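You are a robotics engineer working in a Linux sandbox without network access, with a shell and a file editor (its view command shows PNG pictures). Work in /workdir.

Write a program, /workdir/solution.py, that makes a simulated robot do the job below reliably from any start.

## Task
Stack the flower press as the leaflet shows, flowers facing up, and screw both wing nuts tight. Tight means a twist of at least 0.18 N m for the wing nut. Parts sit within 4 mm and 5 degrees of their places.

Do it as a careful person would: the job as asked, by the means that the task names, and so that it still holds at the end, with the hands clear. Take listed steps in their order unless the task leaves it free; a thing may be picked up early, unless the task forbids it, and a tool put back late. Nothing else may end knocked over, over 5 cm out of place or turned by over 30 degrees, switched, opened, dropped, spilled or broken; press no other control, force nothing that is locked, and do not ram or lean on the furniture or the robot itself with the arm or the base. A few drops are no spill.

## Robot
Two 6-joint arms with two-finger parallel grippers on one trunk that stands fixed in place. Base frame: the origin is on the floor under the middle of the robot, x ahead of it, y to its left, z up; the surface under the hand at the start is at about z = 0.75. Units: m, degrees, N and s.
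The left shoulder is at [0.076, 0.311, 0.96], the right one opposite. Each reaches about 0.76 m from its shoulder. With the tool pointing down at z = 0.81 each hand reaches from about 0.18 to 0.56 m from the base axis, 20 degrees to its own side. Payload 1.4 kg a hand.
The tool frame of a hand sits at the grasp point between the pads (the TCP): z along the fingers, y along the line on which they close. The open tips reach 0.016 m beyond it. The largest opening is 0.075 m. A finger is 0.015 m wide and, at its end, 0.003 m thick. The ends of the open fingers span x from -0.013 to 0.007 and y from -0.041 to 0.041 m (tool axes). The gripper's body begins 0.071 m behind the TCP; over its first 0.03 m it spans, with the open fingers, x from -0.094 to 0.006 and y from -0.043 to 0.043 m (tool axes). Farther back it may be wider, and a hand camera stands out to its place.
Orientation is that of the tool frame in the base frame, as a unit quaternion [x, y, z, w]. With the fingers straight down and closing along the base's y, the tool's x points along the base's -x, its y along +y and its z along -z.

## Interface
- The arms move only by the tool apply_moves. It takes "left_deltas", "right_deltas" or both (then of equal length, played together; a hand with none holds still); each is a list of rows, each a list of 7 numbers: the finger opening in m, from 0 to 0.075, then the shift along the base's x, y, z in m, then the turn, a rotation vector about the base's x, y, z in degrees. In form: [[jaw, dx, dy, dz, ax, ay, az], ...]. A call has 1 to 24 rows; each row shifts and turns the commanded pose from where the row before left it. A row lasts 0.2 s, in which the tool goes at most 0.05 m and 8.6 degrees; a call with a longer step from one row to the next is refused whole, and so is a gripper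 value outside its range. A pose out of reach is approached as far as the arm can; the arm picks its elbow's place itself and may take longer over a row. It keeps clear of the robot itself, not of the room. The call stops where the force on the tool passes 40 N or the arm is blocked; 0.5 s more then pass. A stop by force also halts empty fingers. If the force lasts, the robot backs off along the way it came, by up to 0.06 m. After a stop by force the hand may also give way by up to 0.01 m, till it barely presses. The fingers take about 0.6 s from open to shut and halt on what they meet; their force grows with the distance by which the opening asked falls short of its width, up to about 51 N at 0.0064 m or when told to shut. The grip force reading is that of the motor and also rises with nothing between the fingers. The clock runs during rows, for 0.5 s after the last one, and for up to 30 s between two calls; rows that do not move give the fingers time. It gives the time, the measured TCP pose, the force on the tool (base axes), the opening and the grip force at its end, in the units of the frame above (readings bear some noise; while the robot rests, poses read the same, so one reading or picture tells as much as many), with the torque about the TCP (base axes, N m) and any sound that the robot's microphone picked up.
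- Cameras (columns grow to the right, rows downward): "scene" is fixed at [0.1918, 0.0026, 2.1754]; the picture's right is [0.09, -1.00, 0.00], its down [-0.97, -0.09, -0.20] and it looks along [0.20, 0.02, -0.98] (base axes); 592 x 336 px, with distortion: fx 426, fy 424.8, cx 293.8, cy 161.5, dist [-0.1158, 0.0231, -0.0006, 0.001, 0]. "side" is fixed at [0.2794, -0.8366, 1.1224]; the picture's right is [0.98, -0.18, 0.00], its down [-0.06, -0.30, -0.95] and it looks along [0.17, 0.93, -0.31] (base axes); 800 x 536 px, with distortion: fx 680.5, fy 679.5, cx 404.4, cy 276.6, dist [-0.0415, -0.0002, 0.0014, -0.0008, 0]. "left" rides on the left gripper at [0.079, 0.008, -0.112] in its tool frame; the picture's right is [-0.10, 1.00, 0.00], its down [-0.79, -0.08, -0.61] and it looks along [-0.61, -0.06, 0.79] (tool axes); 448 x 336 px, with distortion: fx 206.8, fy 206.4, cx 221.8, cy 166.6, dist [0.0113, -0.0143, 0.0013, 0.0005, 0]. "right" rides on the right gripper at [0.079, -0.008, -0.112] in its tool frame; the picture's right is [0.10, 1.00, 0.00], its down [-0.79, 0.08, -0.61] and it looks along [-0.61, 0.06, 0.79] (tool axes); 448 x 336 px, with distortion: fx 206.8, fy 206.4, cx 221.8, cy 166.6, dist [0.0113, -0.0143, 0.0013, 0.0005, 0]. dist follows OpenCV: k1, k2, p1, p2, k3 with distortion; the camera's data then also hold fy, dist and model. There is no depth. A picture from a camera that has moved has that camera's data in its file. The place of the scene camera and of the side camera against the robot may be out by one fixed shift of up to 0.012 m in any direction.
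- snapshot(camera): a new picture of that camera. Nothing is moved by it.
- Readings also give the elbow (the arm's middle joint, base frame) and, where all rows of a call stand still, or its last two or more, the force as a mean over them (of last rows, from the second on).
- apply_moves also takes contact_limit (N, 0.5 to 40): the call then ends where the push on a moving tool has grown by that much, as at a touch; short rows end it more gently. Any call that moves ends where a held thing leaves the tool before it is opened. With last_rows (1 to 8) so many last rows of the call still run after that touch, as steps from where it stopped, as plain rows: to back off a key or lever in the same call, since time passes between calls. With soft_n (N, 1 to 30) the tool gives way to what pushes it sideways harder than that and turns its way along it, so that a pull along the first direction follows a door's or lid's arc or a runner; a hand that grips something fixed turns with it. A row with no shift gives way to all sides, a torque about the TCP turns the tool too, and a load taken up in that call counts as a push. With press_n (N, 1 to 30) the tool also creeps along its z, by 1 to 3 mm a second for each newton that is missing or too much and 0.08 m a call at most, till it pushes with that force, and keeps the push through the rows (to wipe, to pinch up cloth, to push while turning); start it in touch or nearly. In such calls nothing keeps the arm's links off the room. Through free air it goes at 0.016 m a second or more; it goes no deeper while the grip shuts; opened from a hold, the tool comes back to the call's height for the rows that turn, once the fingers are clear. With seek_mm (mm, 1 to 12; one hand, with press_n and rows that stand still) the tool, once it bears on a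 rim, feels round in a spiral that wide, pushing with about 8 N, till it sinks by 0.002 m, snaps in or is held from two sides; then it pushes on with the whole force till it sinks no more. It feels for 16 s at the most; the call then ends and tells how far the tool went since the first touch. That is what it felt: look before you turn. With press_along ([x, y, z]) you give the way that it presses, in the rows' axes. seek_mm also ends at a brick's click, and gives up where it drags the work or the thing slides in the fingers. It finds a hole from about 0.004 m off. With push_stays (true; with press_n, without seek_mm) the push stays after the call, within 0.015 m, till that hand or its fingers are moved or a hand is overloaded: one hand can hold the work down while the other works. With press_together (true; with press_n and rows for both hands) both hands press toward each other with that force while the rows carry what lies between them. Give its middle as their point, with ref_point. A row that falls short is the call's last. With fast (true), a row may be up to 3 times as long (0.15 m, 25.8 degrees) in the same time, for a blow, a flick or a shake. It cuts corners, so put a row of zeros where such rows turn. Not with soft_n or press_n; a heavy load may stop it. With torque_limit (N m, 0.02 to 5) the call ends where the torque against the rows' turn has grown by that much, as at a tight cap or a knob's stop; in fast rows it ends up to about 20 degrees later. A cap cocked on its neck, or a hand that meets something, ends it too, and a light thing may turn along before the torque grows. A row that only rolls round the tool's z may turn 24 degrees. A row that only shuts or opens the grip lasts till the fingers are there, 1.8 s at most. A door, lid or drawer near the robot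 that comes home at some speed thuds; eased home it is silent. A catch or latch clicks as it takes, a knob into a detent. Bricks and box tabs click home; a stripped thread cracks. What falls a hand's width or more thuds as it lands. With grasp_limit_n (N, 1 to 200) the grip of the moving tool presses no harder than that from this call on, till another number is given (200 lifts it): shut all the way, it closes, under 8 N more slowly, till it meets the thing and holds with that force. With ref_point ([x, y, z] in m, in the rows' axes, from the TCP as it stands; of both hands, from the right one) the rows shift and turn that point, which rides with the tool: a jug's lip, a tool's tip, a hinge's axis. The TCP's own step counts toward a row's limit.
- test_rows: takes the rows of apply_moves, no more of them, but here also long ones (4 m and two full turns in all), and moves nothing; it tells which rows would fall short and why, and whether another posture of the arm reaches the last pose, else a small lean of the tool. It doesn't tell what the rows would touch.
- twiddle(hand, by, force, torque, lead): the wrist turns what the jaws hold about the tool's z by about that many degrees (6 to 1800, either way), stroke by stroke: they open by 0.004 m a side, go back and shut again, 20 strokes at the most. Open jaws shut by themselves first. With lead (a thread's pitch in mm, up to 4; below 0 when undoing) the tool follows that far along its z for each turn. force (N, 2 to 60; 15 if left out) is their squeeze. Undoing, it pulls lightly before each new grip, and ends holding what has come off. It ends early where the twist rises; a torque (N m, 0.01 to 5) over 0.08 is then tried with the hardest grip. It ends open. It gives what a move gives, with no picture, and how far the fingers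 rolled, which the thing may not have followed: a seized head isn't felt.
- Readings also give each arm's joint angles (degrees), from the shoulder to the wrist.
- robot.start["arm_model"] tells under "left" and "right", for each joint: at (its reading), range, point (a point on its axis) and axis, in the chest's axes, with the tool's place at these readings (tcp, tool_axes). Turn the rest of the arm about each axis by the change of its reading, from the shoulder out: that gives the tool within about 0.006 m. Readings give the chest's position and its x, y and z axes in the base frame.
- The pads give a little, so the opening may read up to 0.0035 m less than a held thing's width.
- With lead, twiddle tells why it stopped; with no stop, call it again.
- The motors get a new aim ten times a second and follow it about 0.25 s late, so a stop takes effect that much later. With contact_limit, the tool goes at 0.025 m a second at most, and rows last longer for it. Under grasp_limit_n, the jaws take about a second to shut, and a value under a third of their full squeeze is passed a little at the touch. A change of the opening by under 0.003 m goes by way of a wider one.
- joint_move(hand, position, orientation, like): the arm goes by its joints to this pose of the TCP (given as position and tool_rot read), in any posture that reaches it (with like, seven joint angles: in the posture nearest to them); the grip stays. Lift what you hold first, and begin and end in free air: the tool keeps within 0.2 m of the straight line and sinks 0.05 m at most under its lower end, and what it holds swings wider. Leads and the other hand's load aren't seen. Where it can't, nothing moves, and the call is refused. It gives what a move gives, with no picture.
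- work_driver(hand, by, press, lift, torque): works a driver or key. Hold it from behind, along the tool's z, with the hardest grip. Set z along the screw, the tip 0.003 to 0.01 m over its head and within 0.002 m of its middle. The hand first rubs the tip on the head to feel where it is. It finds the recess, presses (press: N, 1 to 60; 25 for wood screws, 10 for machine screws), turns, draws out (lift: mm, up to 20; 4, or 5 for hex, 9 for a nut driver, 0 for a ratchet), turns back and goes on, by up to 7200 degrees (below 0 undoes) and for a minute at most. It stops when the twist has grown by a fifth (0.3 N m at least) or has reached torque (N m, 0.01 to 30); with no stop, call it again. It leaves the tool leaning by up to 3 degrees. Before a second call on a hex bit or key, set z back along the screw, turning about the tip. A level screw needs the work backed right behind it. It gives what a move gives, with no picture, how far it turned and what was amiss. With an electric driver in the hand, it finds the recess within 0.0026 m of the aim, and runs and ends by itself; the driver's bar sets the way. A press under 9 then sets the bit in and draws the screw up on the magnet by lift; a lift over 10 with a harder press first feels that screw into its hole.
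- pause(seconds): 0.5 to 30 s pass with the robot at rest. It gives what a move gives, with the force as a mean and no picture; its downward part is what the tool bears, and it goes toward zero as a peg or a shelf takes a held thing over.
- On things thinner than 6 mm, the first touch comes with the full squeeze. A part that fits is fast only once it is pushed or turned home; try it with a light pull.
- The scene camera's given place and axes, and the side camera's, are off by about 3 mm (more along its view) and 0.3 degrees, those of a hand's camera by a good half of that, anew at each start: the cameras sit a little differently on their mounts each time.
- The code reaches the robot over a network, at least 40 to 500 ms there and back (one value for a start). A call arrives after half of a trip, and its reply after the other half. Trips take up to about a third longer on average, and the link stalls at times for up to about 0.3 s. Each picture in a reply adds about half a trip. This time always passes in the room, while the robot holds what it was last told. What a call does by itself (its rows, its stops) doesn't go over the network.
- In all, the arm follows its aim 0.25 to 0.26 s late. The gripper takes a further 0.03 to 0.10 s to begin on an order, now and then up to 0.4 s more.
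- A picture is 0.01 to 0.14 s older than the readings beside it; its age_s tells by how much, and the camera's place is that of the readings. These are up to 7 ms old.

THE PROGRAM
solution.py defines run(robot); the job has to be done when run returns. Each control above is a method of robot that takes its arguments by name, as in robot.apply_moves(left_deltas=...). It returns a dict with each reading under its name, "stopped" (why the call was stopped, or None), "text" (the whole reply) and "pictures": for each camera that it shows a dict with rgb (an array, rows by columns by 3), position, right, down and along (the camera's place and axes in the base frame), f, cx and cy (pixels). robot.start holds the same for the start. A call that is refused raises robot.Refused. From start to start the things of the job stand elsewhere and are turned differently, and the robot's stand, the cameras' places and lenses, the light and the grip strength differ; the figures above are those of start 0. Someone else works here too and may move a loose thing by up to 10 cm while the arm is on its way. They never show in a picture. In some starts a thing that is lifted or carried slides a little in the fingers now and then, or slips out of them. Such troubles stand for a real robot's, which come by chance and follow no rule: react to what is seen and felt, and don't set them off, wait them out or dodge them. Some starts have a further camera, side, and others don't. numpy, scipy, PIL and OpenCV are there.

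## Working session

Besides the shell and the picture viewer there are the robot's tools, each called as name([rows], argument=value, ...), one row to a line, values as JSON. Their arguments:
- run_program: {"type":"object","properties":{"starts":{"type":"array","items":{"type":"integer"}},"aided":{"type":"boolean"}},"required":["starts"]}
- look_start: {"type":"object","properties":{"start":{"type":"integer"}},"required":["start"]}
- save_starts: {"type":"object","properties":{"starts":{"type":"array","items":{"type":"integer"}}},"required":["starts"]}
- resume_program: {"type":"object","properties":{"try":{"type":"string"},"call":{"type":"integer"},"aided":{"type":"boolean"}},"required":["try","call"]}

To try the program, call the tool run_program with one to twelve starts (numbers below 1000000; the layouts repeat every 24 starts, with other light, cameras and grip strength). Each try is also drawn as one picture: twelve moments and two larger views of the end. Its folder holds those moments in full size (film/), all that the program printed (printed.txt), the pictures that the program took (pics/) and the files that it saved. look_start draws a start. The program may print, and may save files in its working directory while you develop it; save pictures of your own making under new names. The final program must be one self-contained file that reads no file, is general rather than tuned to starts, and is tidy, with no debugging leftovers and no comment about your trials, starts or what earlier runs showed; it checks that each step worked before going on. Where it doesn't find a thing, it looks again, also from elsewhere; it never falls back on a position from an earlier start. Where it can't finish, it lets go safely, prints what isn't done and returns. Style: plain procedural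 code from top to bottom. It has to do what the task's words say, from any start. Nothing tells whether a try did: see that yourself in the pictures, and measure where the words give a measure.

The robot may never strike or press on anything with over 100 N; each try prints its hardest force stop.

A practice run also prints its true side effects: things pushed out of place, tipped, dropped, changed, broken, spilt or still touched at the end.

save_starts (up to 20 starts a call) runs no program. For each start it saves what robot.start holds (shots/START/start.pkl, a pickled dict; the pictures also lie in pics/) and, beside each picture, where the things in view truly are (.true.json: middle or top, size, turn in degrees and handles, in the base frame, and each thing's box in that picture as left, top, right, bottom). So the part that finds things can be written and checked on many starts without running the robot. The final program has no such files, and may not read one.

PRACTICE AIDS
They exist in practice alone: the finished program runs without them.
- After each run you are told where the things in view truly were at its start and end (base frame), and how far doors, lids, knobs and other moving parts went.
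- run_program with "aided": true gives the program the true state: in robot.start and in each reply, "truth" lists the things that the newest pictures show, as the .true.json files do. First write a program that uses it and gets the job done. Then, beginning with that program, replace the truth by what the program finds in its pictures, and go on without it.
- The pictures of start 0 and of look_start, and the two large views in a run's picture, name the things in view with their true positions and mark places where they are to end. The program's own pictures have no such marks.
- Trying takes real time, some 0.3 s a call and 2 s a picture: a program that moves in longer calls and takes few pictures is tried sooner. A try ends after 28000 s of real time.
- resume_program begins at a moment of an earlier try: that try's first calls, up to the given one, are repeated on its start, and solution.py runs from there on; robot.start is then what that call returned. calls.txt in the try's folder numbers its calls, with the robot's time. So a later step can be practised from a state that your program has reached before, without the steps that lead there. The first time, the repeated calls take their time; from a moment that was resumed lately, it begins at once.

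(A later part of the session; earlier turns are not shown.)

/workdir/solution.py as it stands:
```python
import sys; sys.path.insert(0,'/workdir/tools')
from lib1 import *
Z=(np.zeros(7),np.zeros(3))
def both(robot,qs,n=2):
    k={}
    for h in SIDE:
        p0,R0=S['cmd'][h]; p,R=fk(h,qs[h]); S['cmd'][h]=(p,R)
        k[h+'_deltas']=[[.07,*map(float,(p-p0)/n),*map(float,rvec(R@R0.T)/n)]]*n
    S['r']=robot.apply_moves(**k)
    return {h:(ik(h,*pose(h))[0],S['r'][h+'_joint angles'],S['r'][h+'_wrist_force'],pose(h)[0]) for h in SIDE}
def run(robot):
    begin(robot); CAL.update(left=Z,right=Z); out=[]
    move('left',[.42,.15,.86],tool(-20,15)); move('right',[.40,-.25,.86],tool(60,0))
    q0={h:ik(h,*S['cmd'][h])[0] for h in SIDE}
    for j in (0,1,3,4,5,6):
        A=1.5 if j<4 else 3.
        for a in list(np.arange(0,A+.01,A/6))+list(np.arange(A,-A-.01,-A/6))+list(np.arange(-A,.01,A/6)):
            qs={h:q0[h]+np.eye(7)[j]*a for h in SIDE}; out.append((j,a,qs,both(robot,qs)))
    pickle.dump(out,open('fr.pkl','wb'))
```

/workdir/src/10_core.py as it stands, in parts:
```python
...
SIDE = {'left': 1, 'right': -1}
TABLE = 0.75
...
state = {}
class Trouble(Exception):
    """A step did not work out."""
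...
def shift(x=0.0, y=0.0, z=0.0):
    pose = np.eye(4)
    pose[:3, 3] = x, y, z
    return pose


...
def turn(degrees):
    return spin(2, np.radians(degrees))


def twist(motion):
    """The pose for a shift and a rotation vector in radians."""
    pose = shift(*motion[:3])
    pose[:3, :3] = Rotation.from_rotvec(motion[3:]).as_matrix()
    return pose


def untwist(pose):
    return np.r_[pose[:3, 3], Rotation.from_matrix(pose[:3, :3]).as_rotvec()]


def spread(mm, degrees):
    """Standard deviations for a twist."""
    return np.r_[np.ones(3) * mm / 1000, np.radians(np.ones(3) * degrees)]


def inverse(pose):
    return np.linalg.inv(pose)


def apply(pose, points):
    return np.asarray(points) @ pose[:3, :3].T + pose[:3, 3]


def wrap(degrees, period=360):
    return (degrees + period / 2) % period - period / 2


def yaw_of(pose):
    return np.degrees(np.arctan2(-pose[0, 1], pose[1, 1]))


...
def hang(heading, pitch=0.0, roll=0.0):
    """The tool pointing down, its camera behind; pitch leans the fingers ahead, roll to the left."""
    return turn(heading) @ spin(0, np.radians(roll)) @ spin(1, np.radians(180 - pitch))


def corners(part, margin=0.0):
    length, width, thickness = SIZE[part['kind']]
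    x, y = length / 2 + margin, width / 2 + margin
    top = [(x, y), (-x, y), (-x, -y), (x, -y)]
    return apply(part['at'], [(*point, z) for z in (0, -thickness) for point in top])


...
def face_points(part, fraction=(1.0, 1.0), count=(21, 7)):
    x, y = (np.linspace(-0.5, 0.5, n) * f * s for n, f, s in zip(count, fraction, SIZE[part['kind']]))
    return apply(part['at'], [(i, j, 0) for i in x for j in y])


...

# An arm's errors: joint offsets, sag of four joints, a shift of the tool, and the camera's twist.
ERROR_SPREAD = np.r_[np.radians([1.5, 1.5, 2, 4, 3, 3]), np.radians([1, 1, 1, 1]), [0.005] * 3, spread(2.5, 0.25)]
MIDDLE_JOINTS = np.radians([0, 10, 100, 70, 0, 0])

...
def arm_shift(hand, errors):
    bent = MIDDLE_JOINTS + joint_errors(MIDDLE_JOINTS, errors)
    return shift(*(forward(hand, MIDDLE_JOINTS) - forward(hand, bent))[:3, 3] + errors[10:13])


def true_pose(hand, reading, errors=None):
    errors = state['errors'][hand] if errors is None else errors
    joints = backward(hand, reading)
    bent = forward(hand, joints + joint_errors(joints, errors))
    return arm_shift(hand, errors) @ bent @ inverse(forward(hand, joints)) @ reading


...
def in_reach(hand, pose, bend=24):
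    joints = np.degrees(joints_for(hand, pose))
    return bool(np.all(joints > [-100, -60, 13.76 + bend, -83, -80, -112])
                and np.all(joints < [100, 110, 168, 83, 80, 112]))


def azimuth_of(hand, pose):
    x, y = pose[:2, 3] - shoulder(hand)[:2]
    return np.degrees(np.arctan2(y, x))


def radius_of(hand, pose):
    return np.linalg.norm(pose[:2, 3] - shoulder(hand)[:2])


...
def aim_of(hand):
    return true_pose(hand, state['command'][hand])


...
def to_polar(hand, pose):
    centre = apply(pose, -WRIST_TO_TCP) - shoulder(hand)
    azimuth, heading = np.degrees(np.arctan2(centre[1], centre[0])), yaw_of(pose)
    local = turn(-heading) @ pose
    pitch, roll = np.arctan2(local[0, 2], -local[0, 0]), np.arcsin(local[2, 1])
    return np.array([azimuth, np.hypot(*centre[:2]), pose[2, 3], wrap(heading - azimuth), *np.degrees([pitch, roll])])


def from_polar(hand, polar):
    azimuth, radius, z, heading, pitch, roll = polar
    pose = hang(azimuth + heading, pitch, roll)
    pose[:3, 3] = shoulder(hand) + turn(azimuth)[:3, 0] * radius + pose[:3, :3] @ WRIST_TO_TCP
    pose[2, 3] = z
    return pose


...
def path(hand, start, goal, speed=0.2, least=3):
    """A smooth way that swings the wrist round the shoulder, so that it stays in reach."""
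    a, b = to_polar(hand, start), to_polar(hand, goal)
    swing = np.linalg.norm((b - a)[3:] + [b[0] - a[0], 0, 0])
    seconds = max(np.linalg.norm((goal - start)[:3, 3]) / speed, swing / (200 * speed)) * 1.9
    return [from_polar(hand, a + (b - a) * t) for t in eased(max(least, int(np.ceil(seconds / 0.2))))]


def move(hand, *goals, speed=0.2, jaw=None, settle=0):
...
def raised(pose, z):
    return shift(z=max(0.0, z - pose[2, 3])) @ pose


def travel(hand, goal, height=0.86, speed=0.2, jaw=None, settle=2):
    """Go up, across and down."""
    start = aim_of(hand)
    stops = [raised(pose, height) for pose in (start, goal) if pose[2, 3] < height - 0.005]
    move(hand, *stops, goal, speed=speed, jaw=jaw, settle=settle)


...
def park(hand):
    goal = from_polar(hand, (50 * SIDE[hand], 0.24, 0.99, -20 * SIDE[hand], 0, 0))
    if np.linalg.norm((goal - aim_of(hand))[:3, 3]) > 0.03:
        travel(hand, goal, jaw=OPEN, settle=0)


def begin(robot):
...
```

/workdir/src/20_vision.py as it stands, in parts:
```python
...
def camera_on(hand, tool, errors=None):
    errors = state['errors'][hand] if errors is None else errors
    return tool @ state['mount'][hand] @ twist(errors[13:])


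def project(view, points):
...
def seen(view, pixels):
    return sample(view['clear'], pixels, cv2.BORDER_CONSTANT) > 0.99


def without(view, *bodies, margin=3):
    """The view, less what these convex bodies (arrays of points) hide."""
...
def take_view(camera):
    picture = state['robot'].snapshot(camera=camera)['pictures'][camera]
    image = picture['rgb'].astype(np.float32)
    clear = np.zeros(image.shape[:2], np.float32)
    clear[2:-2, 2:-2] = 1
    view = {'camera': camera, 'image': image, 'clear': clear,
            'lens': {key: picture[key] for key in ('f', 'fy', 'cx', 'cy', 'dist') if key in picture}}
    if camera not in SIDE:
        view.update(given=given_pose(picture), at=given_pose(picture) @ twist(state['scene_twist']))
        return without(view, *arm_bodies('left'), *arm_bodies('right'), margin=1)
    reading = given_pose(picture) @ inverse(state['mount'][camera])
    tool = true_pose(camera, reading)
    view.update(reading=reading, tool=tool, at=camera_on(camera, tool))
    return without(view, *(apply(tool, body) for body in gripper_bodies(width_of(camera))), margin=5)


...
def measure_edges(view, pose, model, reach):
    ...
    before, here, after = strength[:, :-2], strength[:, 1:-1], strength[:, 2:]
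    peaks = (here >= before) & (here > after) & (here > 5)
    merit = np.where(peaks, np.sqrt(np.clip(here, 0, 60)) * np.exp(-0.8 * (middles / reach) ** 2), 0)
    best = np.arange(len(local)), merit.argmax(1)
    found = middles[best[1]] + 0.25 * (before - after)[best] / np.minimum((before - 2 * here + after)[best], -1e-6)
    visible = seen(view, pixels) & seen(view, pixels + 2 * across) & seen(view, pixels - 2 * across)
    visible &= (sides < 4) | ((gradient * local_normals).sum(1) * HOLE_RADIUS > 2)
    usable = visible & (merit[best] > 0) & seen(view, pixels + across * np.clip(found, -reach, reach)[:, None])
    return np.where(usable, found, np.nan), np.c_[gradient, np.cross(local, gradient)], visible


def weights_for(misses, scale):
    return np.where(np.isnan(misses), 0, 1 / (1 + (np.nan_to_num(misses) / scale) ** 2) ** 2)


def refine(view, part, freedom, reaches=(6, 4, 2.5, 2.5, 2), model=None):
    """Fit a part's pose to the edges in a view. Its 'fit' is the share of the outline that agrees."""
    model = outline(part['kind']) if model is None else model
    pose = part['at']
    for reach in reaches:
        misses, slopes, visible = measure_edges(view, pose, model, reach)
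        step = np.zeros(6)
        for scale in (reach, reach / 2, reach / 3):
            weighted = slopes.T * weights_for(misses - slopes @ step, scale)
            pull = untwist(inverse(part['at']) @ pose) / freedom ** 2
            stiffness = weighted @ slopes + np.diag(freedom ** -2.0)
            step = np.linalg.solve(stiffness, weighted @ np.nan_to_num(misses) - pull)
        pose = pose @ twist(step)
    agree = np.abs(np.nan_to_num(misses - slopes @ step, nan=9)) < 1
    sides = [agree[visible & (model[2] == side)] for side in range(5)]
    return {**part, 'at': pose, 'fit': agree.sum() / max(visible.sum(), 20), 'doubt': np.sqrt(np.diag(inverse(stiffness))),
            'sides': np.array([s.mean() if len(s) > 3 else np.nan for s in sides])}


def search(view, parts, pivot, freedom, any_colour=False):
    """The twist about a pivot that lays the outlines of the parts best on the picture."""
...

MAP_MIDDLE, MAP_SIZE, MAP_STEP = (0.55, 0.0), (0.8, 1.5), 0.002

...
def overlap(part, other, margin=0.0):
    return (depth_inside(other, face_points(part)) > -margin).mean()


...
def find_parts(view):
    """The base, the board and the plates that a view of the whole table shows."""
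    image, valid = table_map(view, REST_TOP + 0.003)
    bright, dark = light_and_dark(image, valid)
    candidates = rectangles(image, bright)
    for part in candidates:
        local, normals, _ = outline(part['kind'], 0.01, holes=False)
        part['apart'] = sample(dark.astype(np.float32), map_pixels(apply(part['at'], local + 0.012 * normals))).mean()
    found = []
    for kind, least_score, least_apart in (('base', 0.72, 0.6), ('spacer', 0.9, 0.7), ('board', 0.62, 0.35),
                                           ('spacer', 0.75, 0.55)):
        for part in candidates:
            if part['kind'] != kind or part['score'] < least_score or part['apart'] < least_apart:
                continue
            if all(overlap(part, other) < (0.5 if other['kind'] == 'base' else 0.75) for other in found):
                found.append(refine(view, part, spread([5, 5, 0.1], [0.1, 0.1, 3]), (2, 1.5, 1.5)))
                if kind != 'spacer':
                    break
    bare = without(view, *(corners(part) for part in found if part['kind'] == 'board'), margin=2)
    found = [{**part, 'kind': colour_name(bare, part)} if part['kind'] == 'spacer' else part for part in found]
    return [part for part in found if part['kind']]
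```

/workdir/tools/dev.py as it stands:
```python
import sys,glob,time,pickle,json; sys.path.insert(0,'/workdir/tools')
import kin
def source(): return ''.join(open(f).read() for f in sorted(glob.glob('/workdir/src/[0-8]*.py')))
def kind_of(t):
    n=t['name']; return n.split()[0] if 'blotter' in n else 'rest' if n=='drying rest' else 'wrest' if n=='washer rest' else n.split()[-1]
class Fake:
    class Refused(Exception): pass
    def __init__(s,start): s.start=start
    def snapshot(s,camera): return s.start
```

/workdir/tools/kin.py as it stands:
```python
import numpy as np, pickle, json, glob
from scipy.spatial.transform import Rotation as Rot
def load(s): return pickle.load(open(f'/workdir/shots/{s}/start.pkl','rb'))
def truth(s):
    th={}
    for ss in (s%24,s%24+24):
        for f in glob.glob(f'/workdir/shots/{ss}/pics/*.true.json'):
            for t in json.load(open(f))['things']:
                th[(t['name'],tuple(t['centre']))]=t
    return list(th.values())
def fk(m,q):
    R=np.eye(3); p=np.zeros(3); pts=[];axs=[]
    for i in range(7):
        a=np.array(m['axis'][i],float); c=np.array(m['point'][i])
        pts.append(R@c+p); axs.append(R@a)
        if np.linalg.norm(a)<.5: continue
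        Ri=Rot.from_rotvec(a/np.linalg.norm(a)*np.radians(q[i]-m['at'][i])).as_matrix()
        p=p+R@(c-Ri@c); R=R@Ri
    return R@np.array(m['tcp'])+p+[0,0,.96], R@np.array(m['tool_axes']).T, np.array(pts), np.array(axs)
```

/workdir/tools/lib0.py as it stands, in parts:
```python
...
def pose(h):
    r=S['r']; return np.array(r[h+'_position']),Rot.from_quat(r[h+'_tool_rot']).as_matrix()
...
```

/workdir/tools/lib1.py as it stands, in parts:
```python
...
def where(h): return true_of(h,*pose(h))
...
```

```bash
cd /workdir && python3 - <<'E'
s=open('src/20_vision.py').read()
s=s.replace("""    return {**part, 'at': pose, 'fit': agree.sum() / max(visible.sum(), 20), 'doubt': np.sqrt(np.diag(inverse(stiffness))),
            'sides': np.array([s.mean() if len(s) > 3 else np.nan for s in sides])}
""","""    left = np.nan_to_num(misses - slopes @ step)
    equations = np.c_[slopes, np.ones(len(left)), left] * np.sqrt(weights_for(misses - slopes @ step, 0.7))[:, None]
    return {**part, 'at': pose, 'fit': agree.sum() / max(visible.sum(), 20), 'equations': equations,
            'doubt': np.sqrt(np.diag(inverse(stiffness))),
            'sides': np.array([s.mean() if len(s) > 3 else np.nan for s in sides])}
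""")
s=s.replace("    return np.where(usable, found, np.nan)","    return np.where(usable, found - view['bloom'], np.nan)")
s=s.replace("'clear': clear,\n","'clear': clear, 'bloom': 0.0,\n")
s=s.replace("view.update(reading=reading, tool=tool, at=camera_on(camera, tool))","view.update(reading=reading, tool=tool, at=camera_on(camera, tool), bloom=state['errors'][camera][19])")
s=s.replace("twist(errors[13:])","twist(errors[13:19])")
s=s.replace("""    return [part for part in found if part['kind']]
""","""    for part in found:
        part['covered'] = any(other['kind'] == 'board' and other is not part and overlap(other, part, 0.004) > 0
                              for other in found if part['kind'])
    return [part for part in found if part['kind']]
""")
s=s.replace("MAP_MIDDLE, MAP_SIZE, MAP_STEP = (0.55, 0.0), (0.8, 1.5), 0.002","MAP_MIDDLE, MAP_SIZE, MAP_STEP = (0.54, 0.0), (0.72, 1.44), 0.002")
open('src/20_vision.py','w').write(s)
s=open('src/10_core.py').read()
s=s.replace("""# An arm's errors: joint offsets, sag of four joints, a shift of the tool, and the camera's twist.
ERROR_SPREAD = np.r_[np.radians([1.5, 1.5, 2, 4, 3, 3]), np.radians([1, 1, 1, 1]), [0.005] * 3, spread(2.5, 0.25)]
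""","""# An arm's errors: joint offsets, sag of four joints, a shift of the tool, a twist of the camera
# on its mount, and the pixels by which bright faces bloom in its pictures.
ERROR_SPREAD = np.r_[np.radians([1.5, 1.5, 2, 4, 3, 3, 1, 1, 1, 1]), [0.005] * 3, spread(2.5, 0.25), 0.4]
""")
open('src/10_core.py','w').write(s)
E
cat > src/30_calib.py <<'E'
# ---------------------------------------------------------------- calibration

def viewpoint(hand, point, heading, pitch, stand_off):
    """A tool pose from which the camera has a point in the free part of its picture, or as nearly as it reaches."""
    azimuth = azimuth_of(hand, shift(*point))
    tool = hang(azimuth + heading, pitch)
    tool[:3, 3] = point - apply(tool @ state['mount'][hand], np.array([0, -0.38, 0.92]) * stand_off)
    tool = raised(tool, TABLE + 0.08)
    polar = to_polar(hand, tool)
    polar[3] = np.clip(polar[3], -100, 100)
    while polar[1] > 0.25 and not in_reach(hand, from_polar(hand, polar), 34):
        polar[1] -= 0.01
    return from_polar(hand, polar)


def adjoint(pose):
    rotation = pose[:3, :3]
    return np.block([[rotation, np.cross(pose[:3, 3], rotation, axisb=0, axisc=0)], [np.zeros((3, 3)), rotation]])


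def adjust(sightings, parts, guess):
    """Fit the errors of both arms and the scene camera, and the parts' places, to all sightings."""
    count = len(ERROR_SPREAD)
    spreads = np.concatenate([ERROR_SPREAD, ERROR_SPREAD, spread(9, 0.35), [0.3]]
                             + [spread([20, 20, 0.2], [0.03, 0.03, 5])] * len(parts)
                             + [spread(0.6, 0.1)] * len(sightings))
    own = {'left': np.arange(count), 'right': np.arange(count) + count, 'scene': np.arange(7) + 2 * count}
    first_part = 2 * count + 7
    x = np.r_[guess, np.zeros(len(spreads) - len(guess))]

    def camera_pose(view, values):
        hand, errors = view['camera'], values[:-6]
        if hand not in SIDE:
            return view['given'] @ twist(errors[:6]) @ twist(values[-6:])
        return camera_on(hand, true_pose(hand, view['reading'], errors), errors) @ twist(values[-6:])

    for rounds in range(3):
        normal, pull = np.diag(spreads ** -2.0), -x / spreads ** 2
        for number, (view, fits) in enumerate(sightings):
            columns = np.r_[own[view['camera']], first_part + 6 * (len(parts) + number) + np.arange(6)]
            camera = camera_pose(view, x[columns])
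            if rounds == 0:
                view['slopes'] = np.array([untwist(inverse(camera) @ camera_pose(view, x[columns] + step)) / 1e-5
                                           for step in np.eye(len(columns)) * 1e-5]).T
            for index, fit in fits.items():
                part_columns = first_part + 6 * index + np.arange(6)
                relative = inverse(camera) @ parts[index]['at'] @ twist(x[part_columns])
                slopes, ones, misses = fit['equations'][:, :6], fit['equations'][:, 6], fit['equations'][:, 7]
                misses = misses - slopes @ untwist(inverse(fit['at']) @ view['at'] @ relative)
                misses -= ones * (x[columns[-7]] - view['bloom'])
                rows = np.zeros((len(misses), len(x)))
                rows[:, columns] = -slopes @ adjoint(inverse(relative)) @ view['slopes']
                rows[:, part_columns], rows[:, columns[-7]] = slopes, ones
                fresh = rounds == 0 and number == len(sightings) - 1
                weight = 1 if fresh else 1 / (1 + misses @ misses / (ones @ ones))
                normal += weight * rows.T @ rows
                pull += weight * rows.T @ misses
        x += np.linalg.solve(normal, pull)
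    for hand in SIDE:
        state['errors'][hand] = x[own[hand]]
        state['shift'][hand] = arm_shift(hand, x[own[hand]])
    state['scene_twist'] = x[own['scene'][:6]]
    return x, [{**part, 'at': part['at'] @ twist(x[first_part + 6 * i:][:6])} for i, part in enumerate(parts)]


def sight_parts(view, parts, covers, freedom):
    """Each part's own fit in a view whose place is unsure."""
    near = [part for part in parts if seen(view, project(view, face_points(part))).mean() > 0.2]
    if not near:
        return {}
    correction = search(view, near, view['tool'], freedom)
    view = without(view, *(apply(correction, body) for body in covers))
    fits = {i: refine(view, {**part, 'at': correction @ part['at']}, spread(3, 1.2))
            for i, part in enumerate(parts) if any(part is other for other in near)}
    return {i: fit for i, fit in fits.items() if fit['fit'] > 0.75}


def calibrate(scene, parts):
    """The joints read some degrees off: learn by how much, from pictures of the parts that lie flat."""
    flat = [part for part in parts if part['kind'] != 'board' and not part['covered']]
    covers = [corners(part, 0.008) for part in parts if part['kind'] == 'board']
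    sightings = [(scene, dict(enumerate(flat)))]
    guess, placed = adjust(sightings, flat, [])
    base = next(part for part in flat if part['kind'] == 'base')['at'][:3, 3]
    for hand in SIDE:
        own = sorted((part['at'] for part in flat if part['kind'] != 'base' and part['at'][1, 3] * SIDE[hand] > 0),
                     key=lambda pose: radius_of(hand, pose))
        own = [pose[:3, 3] for pose in own] or [base]
        near, middle, far = own[0], np.mean(own, axis=0), own[-1]
        good = 0
        for point, heading, pitch, stand_off in [
                (middle, 0, 10, 0.33), (near, 85, 0, 0.28), (near, 70, 25, 0.2), (far, 0, 30, 0.24), (near, 0, 0, 0.2),
                (near, -75, 20, 0.2), (middle, -85, 0, 0.28), (base, -45, 10, 0.27), (base, 0, 28, 0.22),
                (base, 45, 10, 0.25)]:
            travel(hand, viewpoint(hand, point, heading * SIDE[hand], pitch, stand_off), settle=3)
            view = take_view(hand)
            fits = sight_parts(view, placed, covers, spread(6, 3.5) if good < 2 else spread(4, 1.2))
            if fits:
                sightings.append((view, fits))
                guess, placed = adjust(sightings, flat, guess)
                good += 1
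        park(hand)
        if good < 6:
            raise Trouble(f'the {hand} camera sees too little of the parts')


E
cat > src/95_dev.py <<'E'
# ---- development hooks
import pickle, sys, time
sys.path.insert(0,'/workdir/tools')
from dev import kind_of
LOG=[]; DEV={'calls':0}
def say(*a): print('[%d %.0fs]'%(DEV['calls'],state['reply']['t']),*a,flush=True)
def mm(x): return (np.asarray(x)*1000).round(1).tolist()
def tw(x): return mm(x[:3])+np.degrees(x[3:]).round(2).tolist()
class Tap:
    def __init__(s,robot): s.r=robot; s.start=robot.start; s.Refused=robot.Refused
    def snapshot(s,camera):
        o=s.r.snapshot(camera=camera); DEV['calls']+=1; DEV['truth']=o.get('truth')
        LOG.append(dict(cam=camera,pic=o['pictures'][camera],truth=o.get('truth'),call=DEV['calls'],tag=sys._getframe(2).f_code.co_name,
                        r={k:v for k,v in state['reply'].items() if k not in('pictures','text','arm_model')},errors=dict(state['errors']),scene_twist=state['scene_twist']))
        return o
    def __getattr__(s,n):
        def f(**k):
            o=getattr(s.r,n)(**k); DEV['calls']+=1
            for l in o['text'].split('\n'):
                if any(w in l for w in('ound','heard','thud','click','crack')): say('SOUND',l[:150])
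            if o['stopped']: say('STOP',o['stopped'])
            return o
        return f
def save_log(): pickle.dump(dict(log=LOG,mount=state['mount']),open('log.pkl','wb'))
def checkpoint(name):
    move('left',aim_of('left'))
    pickle.dump(({k:v for k,v in state.items() if k not in('robot','reply')},DEV['calls']),open('ck_%s.pkl'%name,'wb')); say('checkpoint',name)
def restore(robot,path):
    s,DEV['calls']=pickle.load(open(path,'rb')); state.update(s,robot=Tap(robot),reply=robot.start)
def true_things(kind): return [t for t in DEV['truth'] or [] if kind_of(t)==kind]
def vs_truth(part):
    T=true_things(part['kind'])
    if not T: return None
    t=min(T,key=lambda t:np.linalg.norm(part['at'][:2,3]-t['centre'][:2])); z=.765 if part['kind']=='base' else t['centre'][2]+t['size'][2]/2
    return mm(part['at'][:3,3]-[*t['centre'][:2],z])+[round(wrap(yaw_of(part['at'])-t['yaw'],180),1)]
E
cat > tools/build.sh <<'E'
#!/bin/bash
# build.sh [probe file]: dev build with hooks; build.sh final: plain
cd /workdir
if [ "$1" = final ]; then cat src/[0-8]*.py > solution.py; else cat src/[0-8]*.py src/95_dev.py $1 > solution.py; fi
python3 -m py_compile solution.py; wc -l solution.py
E
chmod +x tools/build.sh; mkdir -p probes; cat > probes/cal.py <<'E'
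_sp=sight_parts
def sight_parts(view,parts,covers,freedom):
    f=_sp(view,parts,covers,freedom); DEV.setdefault('n',[]).append(len(f)); return f
def run(robot):
    begin(Tap(robot))
    try:
        for h in SIDE: park(h)
        scene=take_view('scene'); parts=find_parts(scene); say([(p['kind'],int(p['covered'])) for p in parts]); t0=time.process_time()
        calibrate(scene,parts); say(DEV['n'],'cpu %.0f'%(time.process_time()-t0))
        for h in SIDE: e=state['errors'][h]; say(h,np.degrees(e[:10]).round(1).tolist(),mm(e[10:13]),tw(e[13:19]),e[19].round(2),mm(state['shift'][h][:3,3]))
        checkpoint('cal')
        parts=find_parts(take_view('scene'))
        for h in SIDE:
            own=sorted([p for p in parts if p['kind']!='board' and not p['covered'] and (p['kind']=='base' or p['at'][1,3]*SIDE[h]>0)],key=lambda p:radius_of(h,p['at']))
            for p in own[:2]:
                for e,pitch in((0,0),(180,20)):
                    g=p['at']@turn(e)@shift(-.075,0,.07)@hang(0,pitch)
                    if not in_reach(h,g): continue
                    travel(h,g); v=take_view(h); f=refine(v,p,spread(5,3)); say(h,p['kind'],'fit %.2f'%f['fit'],tw(untwist(inverse(p['at'])@f['at'])),vs_truth(f))
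            park(h)
    finally: save_log()
E
tools/build.sh probes/cal.py
```

```text
780 solution.py
```

run_program(starts=[0,13,25], aided=true)

```text
start 0: the program ran to its end; ended at 143 s after 57 calls; force stops 0; side effects: none; picture: runs/011_start0/film.png
truly, at the start (base frame, m): press base middle [0.591, -0.039, 0.778], turned -177.0 degrees; corrugated spacer middle [0.397, 0.338, 0.763], turned -104.0 degrees; pink flower blotter middle [0.49, -0.226, 0.778], turned -106.0 degrees; corrugated spacer middle [0.481, 0.317, 0.763], turned -104.0 degrees; yellow flower blotter middle [0.657, -0.275, 0.763], turned -105.0 degrees; corrugated spacer middle [0.566, 0.296, 0.763], turned -104.0 degrees; blue flower blotter middle [0.406, -0.203, 0.778], turned -105.0 degrees; corrugated spacer middle [0.65, 0.274, 0.763], turned -104.0 degrees; press board middle [0.508, -0.157, 0.766], turned -10.0 degrees; washer middle [0.384, 0.085, 0.764], turned -101.0 degrees; washer middle [0.374, 0.034, 0.764], turned -101.0 degrees; wing nut middle [0.46, 0.082, 0.758], turned 106.0 degrees; wing nut middle [0.392, -0.039, 0.758], turned -59.0 degrees; washer rest middle [0.379, 0.06, 0.756], turned -101.0 degrees; drying rest middle [0.531, -0.24, 0.756], turned -105.0 degrees; drying rest middle [0.524, 0.306, 0.756], turned -104.0 degrees
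truly, at the end (base frame, m): press base middle [0.591, -0.039, 0.778], turned -177.0 degrees; corrugated spacer middle [0.397, 0.338, 0.763], turned -104.0 degrees; pink flower blotter middle [0.49, -0.226, 0.778], turned -106.0 degrees; corrugated spacer middle [0.481, 0.317, 0.763], turned -104.0 degrees; yellow flower blotter middle [0.657, -0.275, 0.763], turned -105.0 degrees; corrugated spacer middle [0.566, 0.296, 0.763], turned -104.0 degrees; blue flower blotter middle [0.406, -0.203, 0.778], turned -105.0 degrees; corrugated spacer middle [0.65, 0.274, 0.763], turned -104.0 degrees; press board middle [0.508, -0.157, 0.766], turned -10.0 degrees; washer middle [0.384, 0.085, 0.764], turned -101.0 degrees; washer middle [0.374, 0.034, 0.764], turned -101.0 degrees; wing nut middle [0.46, 0.082, 0.758], turned 106.0 degrees; wing nut middle [0.392, -0.039, 0.758], turned -59.0 degrees; drying rest middle [0.524, 0.306, 0.756], turned -104.0 degrees
[3 6s] [('base', 0), ('spacer', 0), ('yellow', 0), ('spacer', 0), ('spacer', 0), ('spacer', 0), ('blue', 1), ('board', 0), ('pink', 1)]
[50 127s] [4, 4, 0, 2, 3, 5, 4, 2, 2, 4, 2, 1, 1, 2, 2, 4, 2, 4, 4, 2] cpu 17
[50 127s] left [0.4, -1.4, 0.6, -0.0, -1.4, -3.3, 0.9, -0.7, 0.3, 0.3] [0.3, 2.0, -0.3] [-0.2, 0.8, 2.1, -0.33, 0.08, 0.11] 0.26 [3.0, 1.8, -3.6]
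[50 127s] right [0.4, -0.1, -0.1, 0.7, -1.1, -1.2, 0.2, 0.1, 0.7, -0.5] [1.9, -1.7, 4.7] [1.5, -2.8, -2.4, -0.1, -0.01, -0.04] 0.13 [4.5, -1.3, 3.9]
[51 128s] checkpoint cal
[54 135s] left spacer fit 1.00 [-2.0, -0.6, 0.0, 0.03, -0.31, -0.2] [0.5, 0.6, 0.5, np.float64(-0.4)]
[56 138s] left spacer fit 1.00 [-2.0, -0.3, -0.1, 0.29, -0.29, -0.25] [0.8, 0.1, 0.4, np.float64(-0.4)]

start 13: the program crashed; ended at 2 s after 1 calls; force stops 0; side effects: none; picture: runs/011_start13/film.png
truly, at the start (base frame, m): press base middle [0.634, -0.024, 0.778], turned -79.0 degrees; corrugated spacer middle [0.441, 0.224, 0.763], turned -81.0 degrees; pink flower blotter middle [0.614, -0.33, 0.763], turned -111.0 degrees; corrugated spacer middle [0.527, 0.237, 0.763], turned -81.0 degrees; yellow flower blotter middle [0.777, -0.392, 0.763], turned -111.0 degrees; corrugated spacer middle [0.613, 0.25, 0.763], turned -81.0 degrees; blue flower blotter middle [0.533, -0.299, 0.77], turned -111.0 degrees; corrugated spacer middle [0.699, 0.263, 0.763], turned -81.0 degrees; press board middle [0.532, -0.368, 0.769], turned 56.0 degrees; washer middle [0.444, 0.031, 0.764], turned -117.0 degrees; washer middle [0.421, -0.016, 0.764], turned -117.0 degrees; wing nut middle [0.516, -0.087, 0.758], turned -30.0 degrees; wing nut middle [0.498, -0.147, 0.758], turned 64.0 degrees; washer rest middle [0.433, 0.007, 0.756], turned -117.0 degrees; drying rest middle [0.57, 0.243, 0.756], turned -81.0 degrees
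truly, at the end (base frame, m): press base middle [0.634, -0.024, 0.778], turned -79.0 degrees; corrugated spacer middle [0.441, 0.224, 0.763], turned -81.0 degrees; pink flower blotter middle [0.614, -0.33, 0.763], turned -111.0 degrees; corrugated spacer middle [0.527, 0.237, 0.763], turned -81.0 degrees; yellow flower blotter middle [0.777, -0.392, 0.763], turned -111.0 degrees; corrugated spacer middle [0.613, 0.25, 0.763], turned -81.0 degrees; blue flower blotter middle [0.533, -0.299, 0.77], turned -111.0 degrees; corrugated spacer middle [0.699, 0.263, 0.763], turned -81.0 degrees; press board middle [0.532, -0.368, 0.769], turned 56.0 degrees; washer middle [0.444, 0.031, 0.764], turned -117.0 degrees; washer middle [0.421, -0.016, 0.764], turned -117.0 degrees; wing nut middle [0.516, -0.087, 0.758], turned -30.0 degrees; wing nut middle [0.498, -0.147, 0.758], turned 64.0 degrees; washer rest middle [0.433, 0.007, 0.756], turned -117.0 degrees
[1 0s] STOP stopped in row 6 (left hand): the arm was blocked; the commanded pose is now the measured one
Traceback (most recent call last):
  File "solution.py", line 766, in run
    for h in SIDE: park(h)
                   ~~~~^^^
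  File "solution.py", line 310, in park
    travel(hand, goal, jaw=OPEN, settle=0)
    ~~~~~~^^^^^^^^^^^^^^^^^^^^^^^^^^^^^^^^
  File "solution.py", line 282, in travel
    move(hand, *stops, goal, speed=speed, jaw=jaw, settle=settle)
    ~~~~^^^^^^^^^^^^^^^^^^^^^^^^^^^^^^^^^^^^^^^^^^^^^^^^^^^^^^^^^
  File "solution.py", line 271, in move
    raise Trouble(f'the {hand} arm was stopped: {stopped}')
<run_path>.Trouble: the left arm was stopped: stopped in row 6 (left hand): the arm was blocked; the commanded pose is now the measured one

start 25: the program ran to its end; ended at 206 s after 71 calls; force stops 0; side effects: none; picture: runs/011_start25/film.png
truly, at the start (base frame, m): press base middle [0.554, 0.125, 0.778], turned -83.0 degrees; corrugated spacer middle [0.424, 0.374, 0.763], turned -79.0 degrees; pink flower blotter middle [0.447, -0.159, 0.763], turned -80.0 degrees; corrugated spacer middle [0.509, 0.39, 0.763], turned -79.0 degrees; yellow flower blotter middle [0.618, -0.127, 0.763], turned -80.0 degrees; corrugated spacer middle [0.595, 0.407, 0.763], turned -79.0 degrees; blue flower blotter middle [0.361, -0.175, 0.763], turned -80.0 degrees; corrugated spacer middle [0.68, 0.423, 0.763], turned -79.0 degrees; press board middle [0.351, -0.128, 0.77], turned 94.0 degrees; washer middle [0.456, 0.124, 0.764], turned -89.0 degrees; washer middle [0.456, 0.072, 0.764], turned -89.0 degrees; wing nut middle [0.336, 0.244, 0.758], turned -109.0 degrees; wing nut middle [0.641, 0.119, 0.758], turned 41.0 degrees; drying rest middle [0.49, -0.151, 0.756], turned -80.0 degrees; washer rest middle [0.456, 0.098, 0.756], turned -89.0 degrees; drying rest middle [0.552, 0.399, 0.756], turned -79.0 degrees
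truly, at the end (base frame, m): press base middle [0.554, 0.125, 0.778], turned -83.0 degrees; corrugated spacer middle [0.424, 0.374, 0.763], turned -79.0 degrees; pink flower blotter middle [0.447, -0.159, 0.763], turned -80.0 degrees; corrugated spacer middle [0.509, 0.39, 0.763], turned -79.0 degrees; yellow flower blotter middle [0.618, -0.127, 0.763], turned -80.0 degrees; corrugated spacer middle [0.595, 0.407, 0.763], turned -79.0 degrees; blue flower blotter middle [0.361, -0.175, 0.763], turned -80.0 degrees; corrugated spacer middle [0.68, 0.423, 0.763], turned -79.0 degrees; press board middle [0.351, -0.128, 0.77], turned 94.0 degrees; washer middle [0.456, 0.124, 0.764], turned -89.0 degrees; washer middle [0.456, 0.072, 0.764], turned -89.0 degrees; wing nut middle [0.336, 0.244, 0.758], turned -109.0 degrees; wing nut middle [0.641, 0.119, 0.758], turned 41.0 degrees; drying rest middle [0.552, 0.399, 0.756], turned -79.0 degrees
[3 7s] [('base', 0), ('pink', 0), ('yellow', 0), ('spacer', 0), ('spacer', 0), ('spacer', 0), ('spacer', 0), ('board', 0)]
[48 133s] [4, 0, 0, 2, 4, 6, 5, 2, 2, 6, 6, 2, 2, 3, 5, 5, 3, 4, 5, 6] cpu 18
[48 133s] left [-0.2, -0.5, 0.3, -1.8, 1.3, 2.1, 0.3, -0.0, 0.6, -0.4] [-1.0, -2.3, 2.2] [-0.7, -2.0, -3.3, -0.36, 0.11, 0.07] 0.25 [-7.4, -3.6, 2.2]
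[48 133s] right [0.6, -0.6, 0.2, -0.0, -0.8, 0.8, 0.6, -0.2, 0.5, -0.7] [0.1, -5.9, 3.0] [1.6, -1.7, -0.7, -0.1, 0.02, -0.05] 0.35 [0.7, -6.0, 1.5]
[49 134s] checkpoint cal
[52 141s] left spacer fit 1.00 [-2.0, -0.3, 0.4, -0.03, -0.49, -0.21] [-1.7, -3.8, 0.9, np.float64(0.2)]
[56 154s] left spacer fit 1.00 [0.1, -0.3, 0.8, 0.25, 0.06, 0.03] [-2.1, -1.8, 1.3, np.float64(0.4)]
[60 167s] left spacer fit 1.00 [-2.3, -0.4, 0.9, 0.29, -0.35, 0.04] [-1.0, -3.3, 1.4, np.float64(0.2)]
[64 180s] left spacer fit 0.99 [0.1, -0.3, 0.7, 0.17, 0.15, 0.21] [-1.5, -1.0, 1.2, np.float64(0.3)]
[69 197s] right pink fit 1.00 [0.0, -0.5, 0.0, 0.32, -0.01, 0.13] [0.3, -4.3, 1.0, np.float64(0.8)]
```

View /workdir/runs/011_start13/film.png

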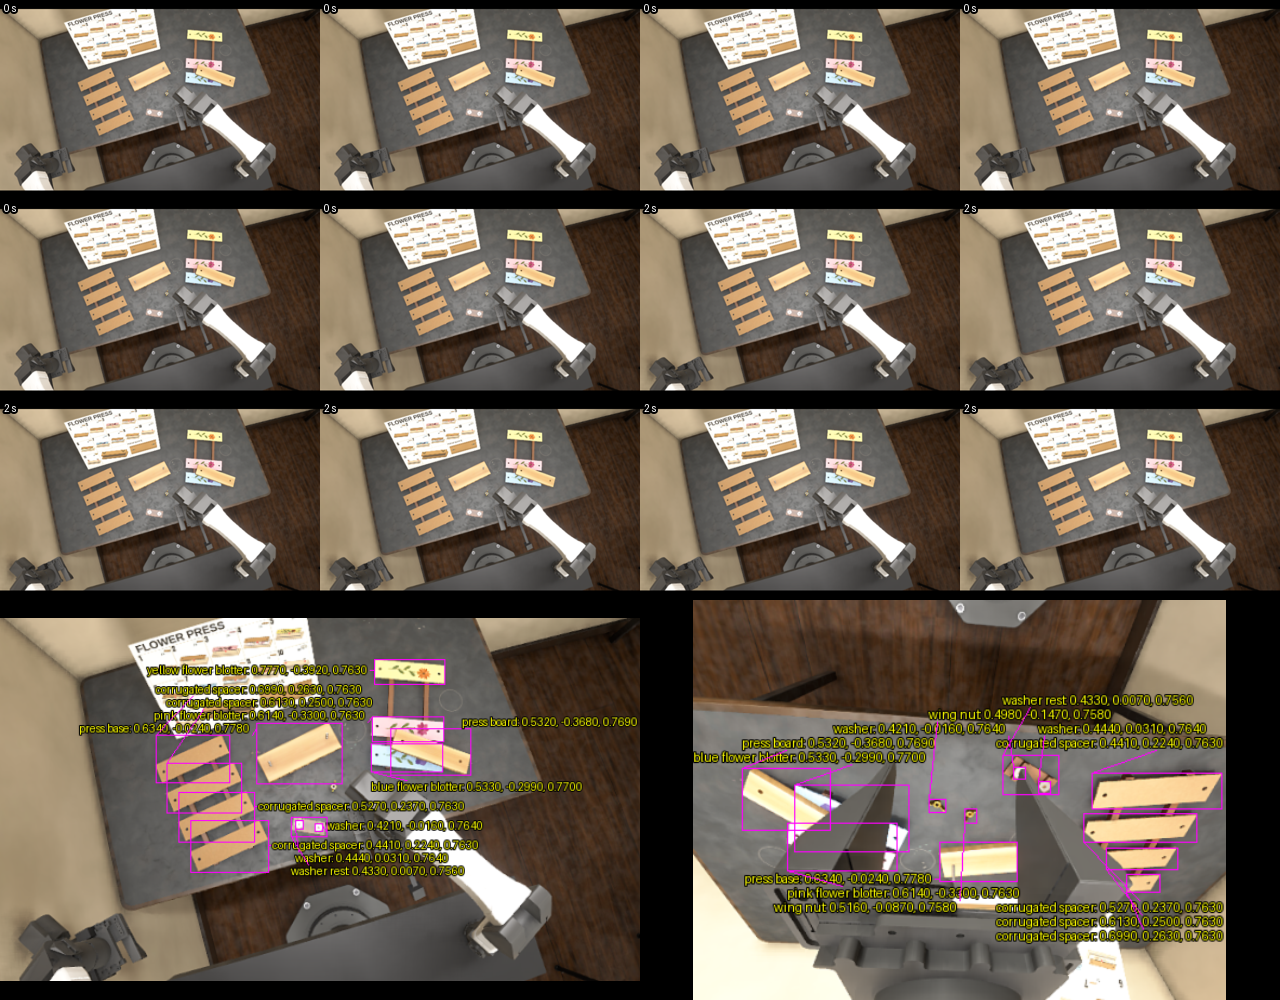

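```bash
cd /workdir; cat > tools/pics.py <<'E'
import sys,pickle,numpy as np,cv2
# pics.py run cols scale idx...
run,cols,sc=sys.argv[1],int(sys.argv[2]),float(sys.argv[3]); L=pickle.load(open(f'/workdir/runs/{run}/log.pkl','rb'))['log']
idx=[]
for a in sys.argv[4:]:
    if ':' in a: idx+=list(range(len(L)))[slice(*[int(x) if x else None for x in a.split(':')])]
    elif a[0]=='c': lo,hi=(a[1:].split('-')*2)[:2]; idx+=[i for i,e in enumerate(L) if int(lo)<=e['call']<=int(hi)]
    else: idx.append(int(a)%len(L))
ims=[]
for i in idx:
    im=cv2.resize(L[i]['pic']['rgb'][...,::-1],(int(448*sc),int(336*sc)),interpolation=cv2.INTER_CUBIC if sc>1 else cv2.INTER_AREA)
    cv2.putText(im,'%d c%d %s %s'%(i,L[i]['call'],L[i]['cam'][0],L[i]['tag']),(3,im.shape[0]-5),0,.45,(0,255,255),1); ims.append(im)
while len(ims)%cols: ims.append(ims[0]*0)
cv2.imwrite('/workdir/view/a.png',np.vstack([np.hstack(ims[i:i+cols]) for i in range(0,len(ims),cols)]))
E
python3 tools/pics.py 011_start25 5 .8 1:21; python3 -c "
import sys; sys.path.insert(0,'tools'); import kin
for s in (13,8,12,20): d=kin.load(s); print(d['left_position'],d['left_tool_rot'],d['left_joint angles'],d['left_elbow'])"
```

```text
[0.2715, 0.449, 0.9677] [-0.001, 1.0, 0.005, -0.005] [-29.8, 5.4, 0.0, 101.9, 72.9, 90.8, -29.7] [0.099, 0.3225, 1.2219]
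[0.2496, 0.4787, 1.0115] [-0.002, 1.0, 0.01, -0.002] [-36.9, 4.6, 0.0, 92.8, 82.1, 91.1, -36.7] [0.0936, 0.3237, 1.2261]
[0.2391, 0.4875, 1.025] [-0.001, 1.0, 0.009, -0.002] [-39.5, 4.5, 0.0, 89.7, 85.3, 90.9, -39.4] [0.091, 0.3285, 1.2245]
[0.2176, 0.5071, 0.9678] [0.0, 1.0, 0.004, -0.002] [-45.5, 3.6, 0.0, 103.8, 72.5, 90.5, -45.6] [0.0856, 0.3282, 1.2227]
```

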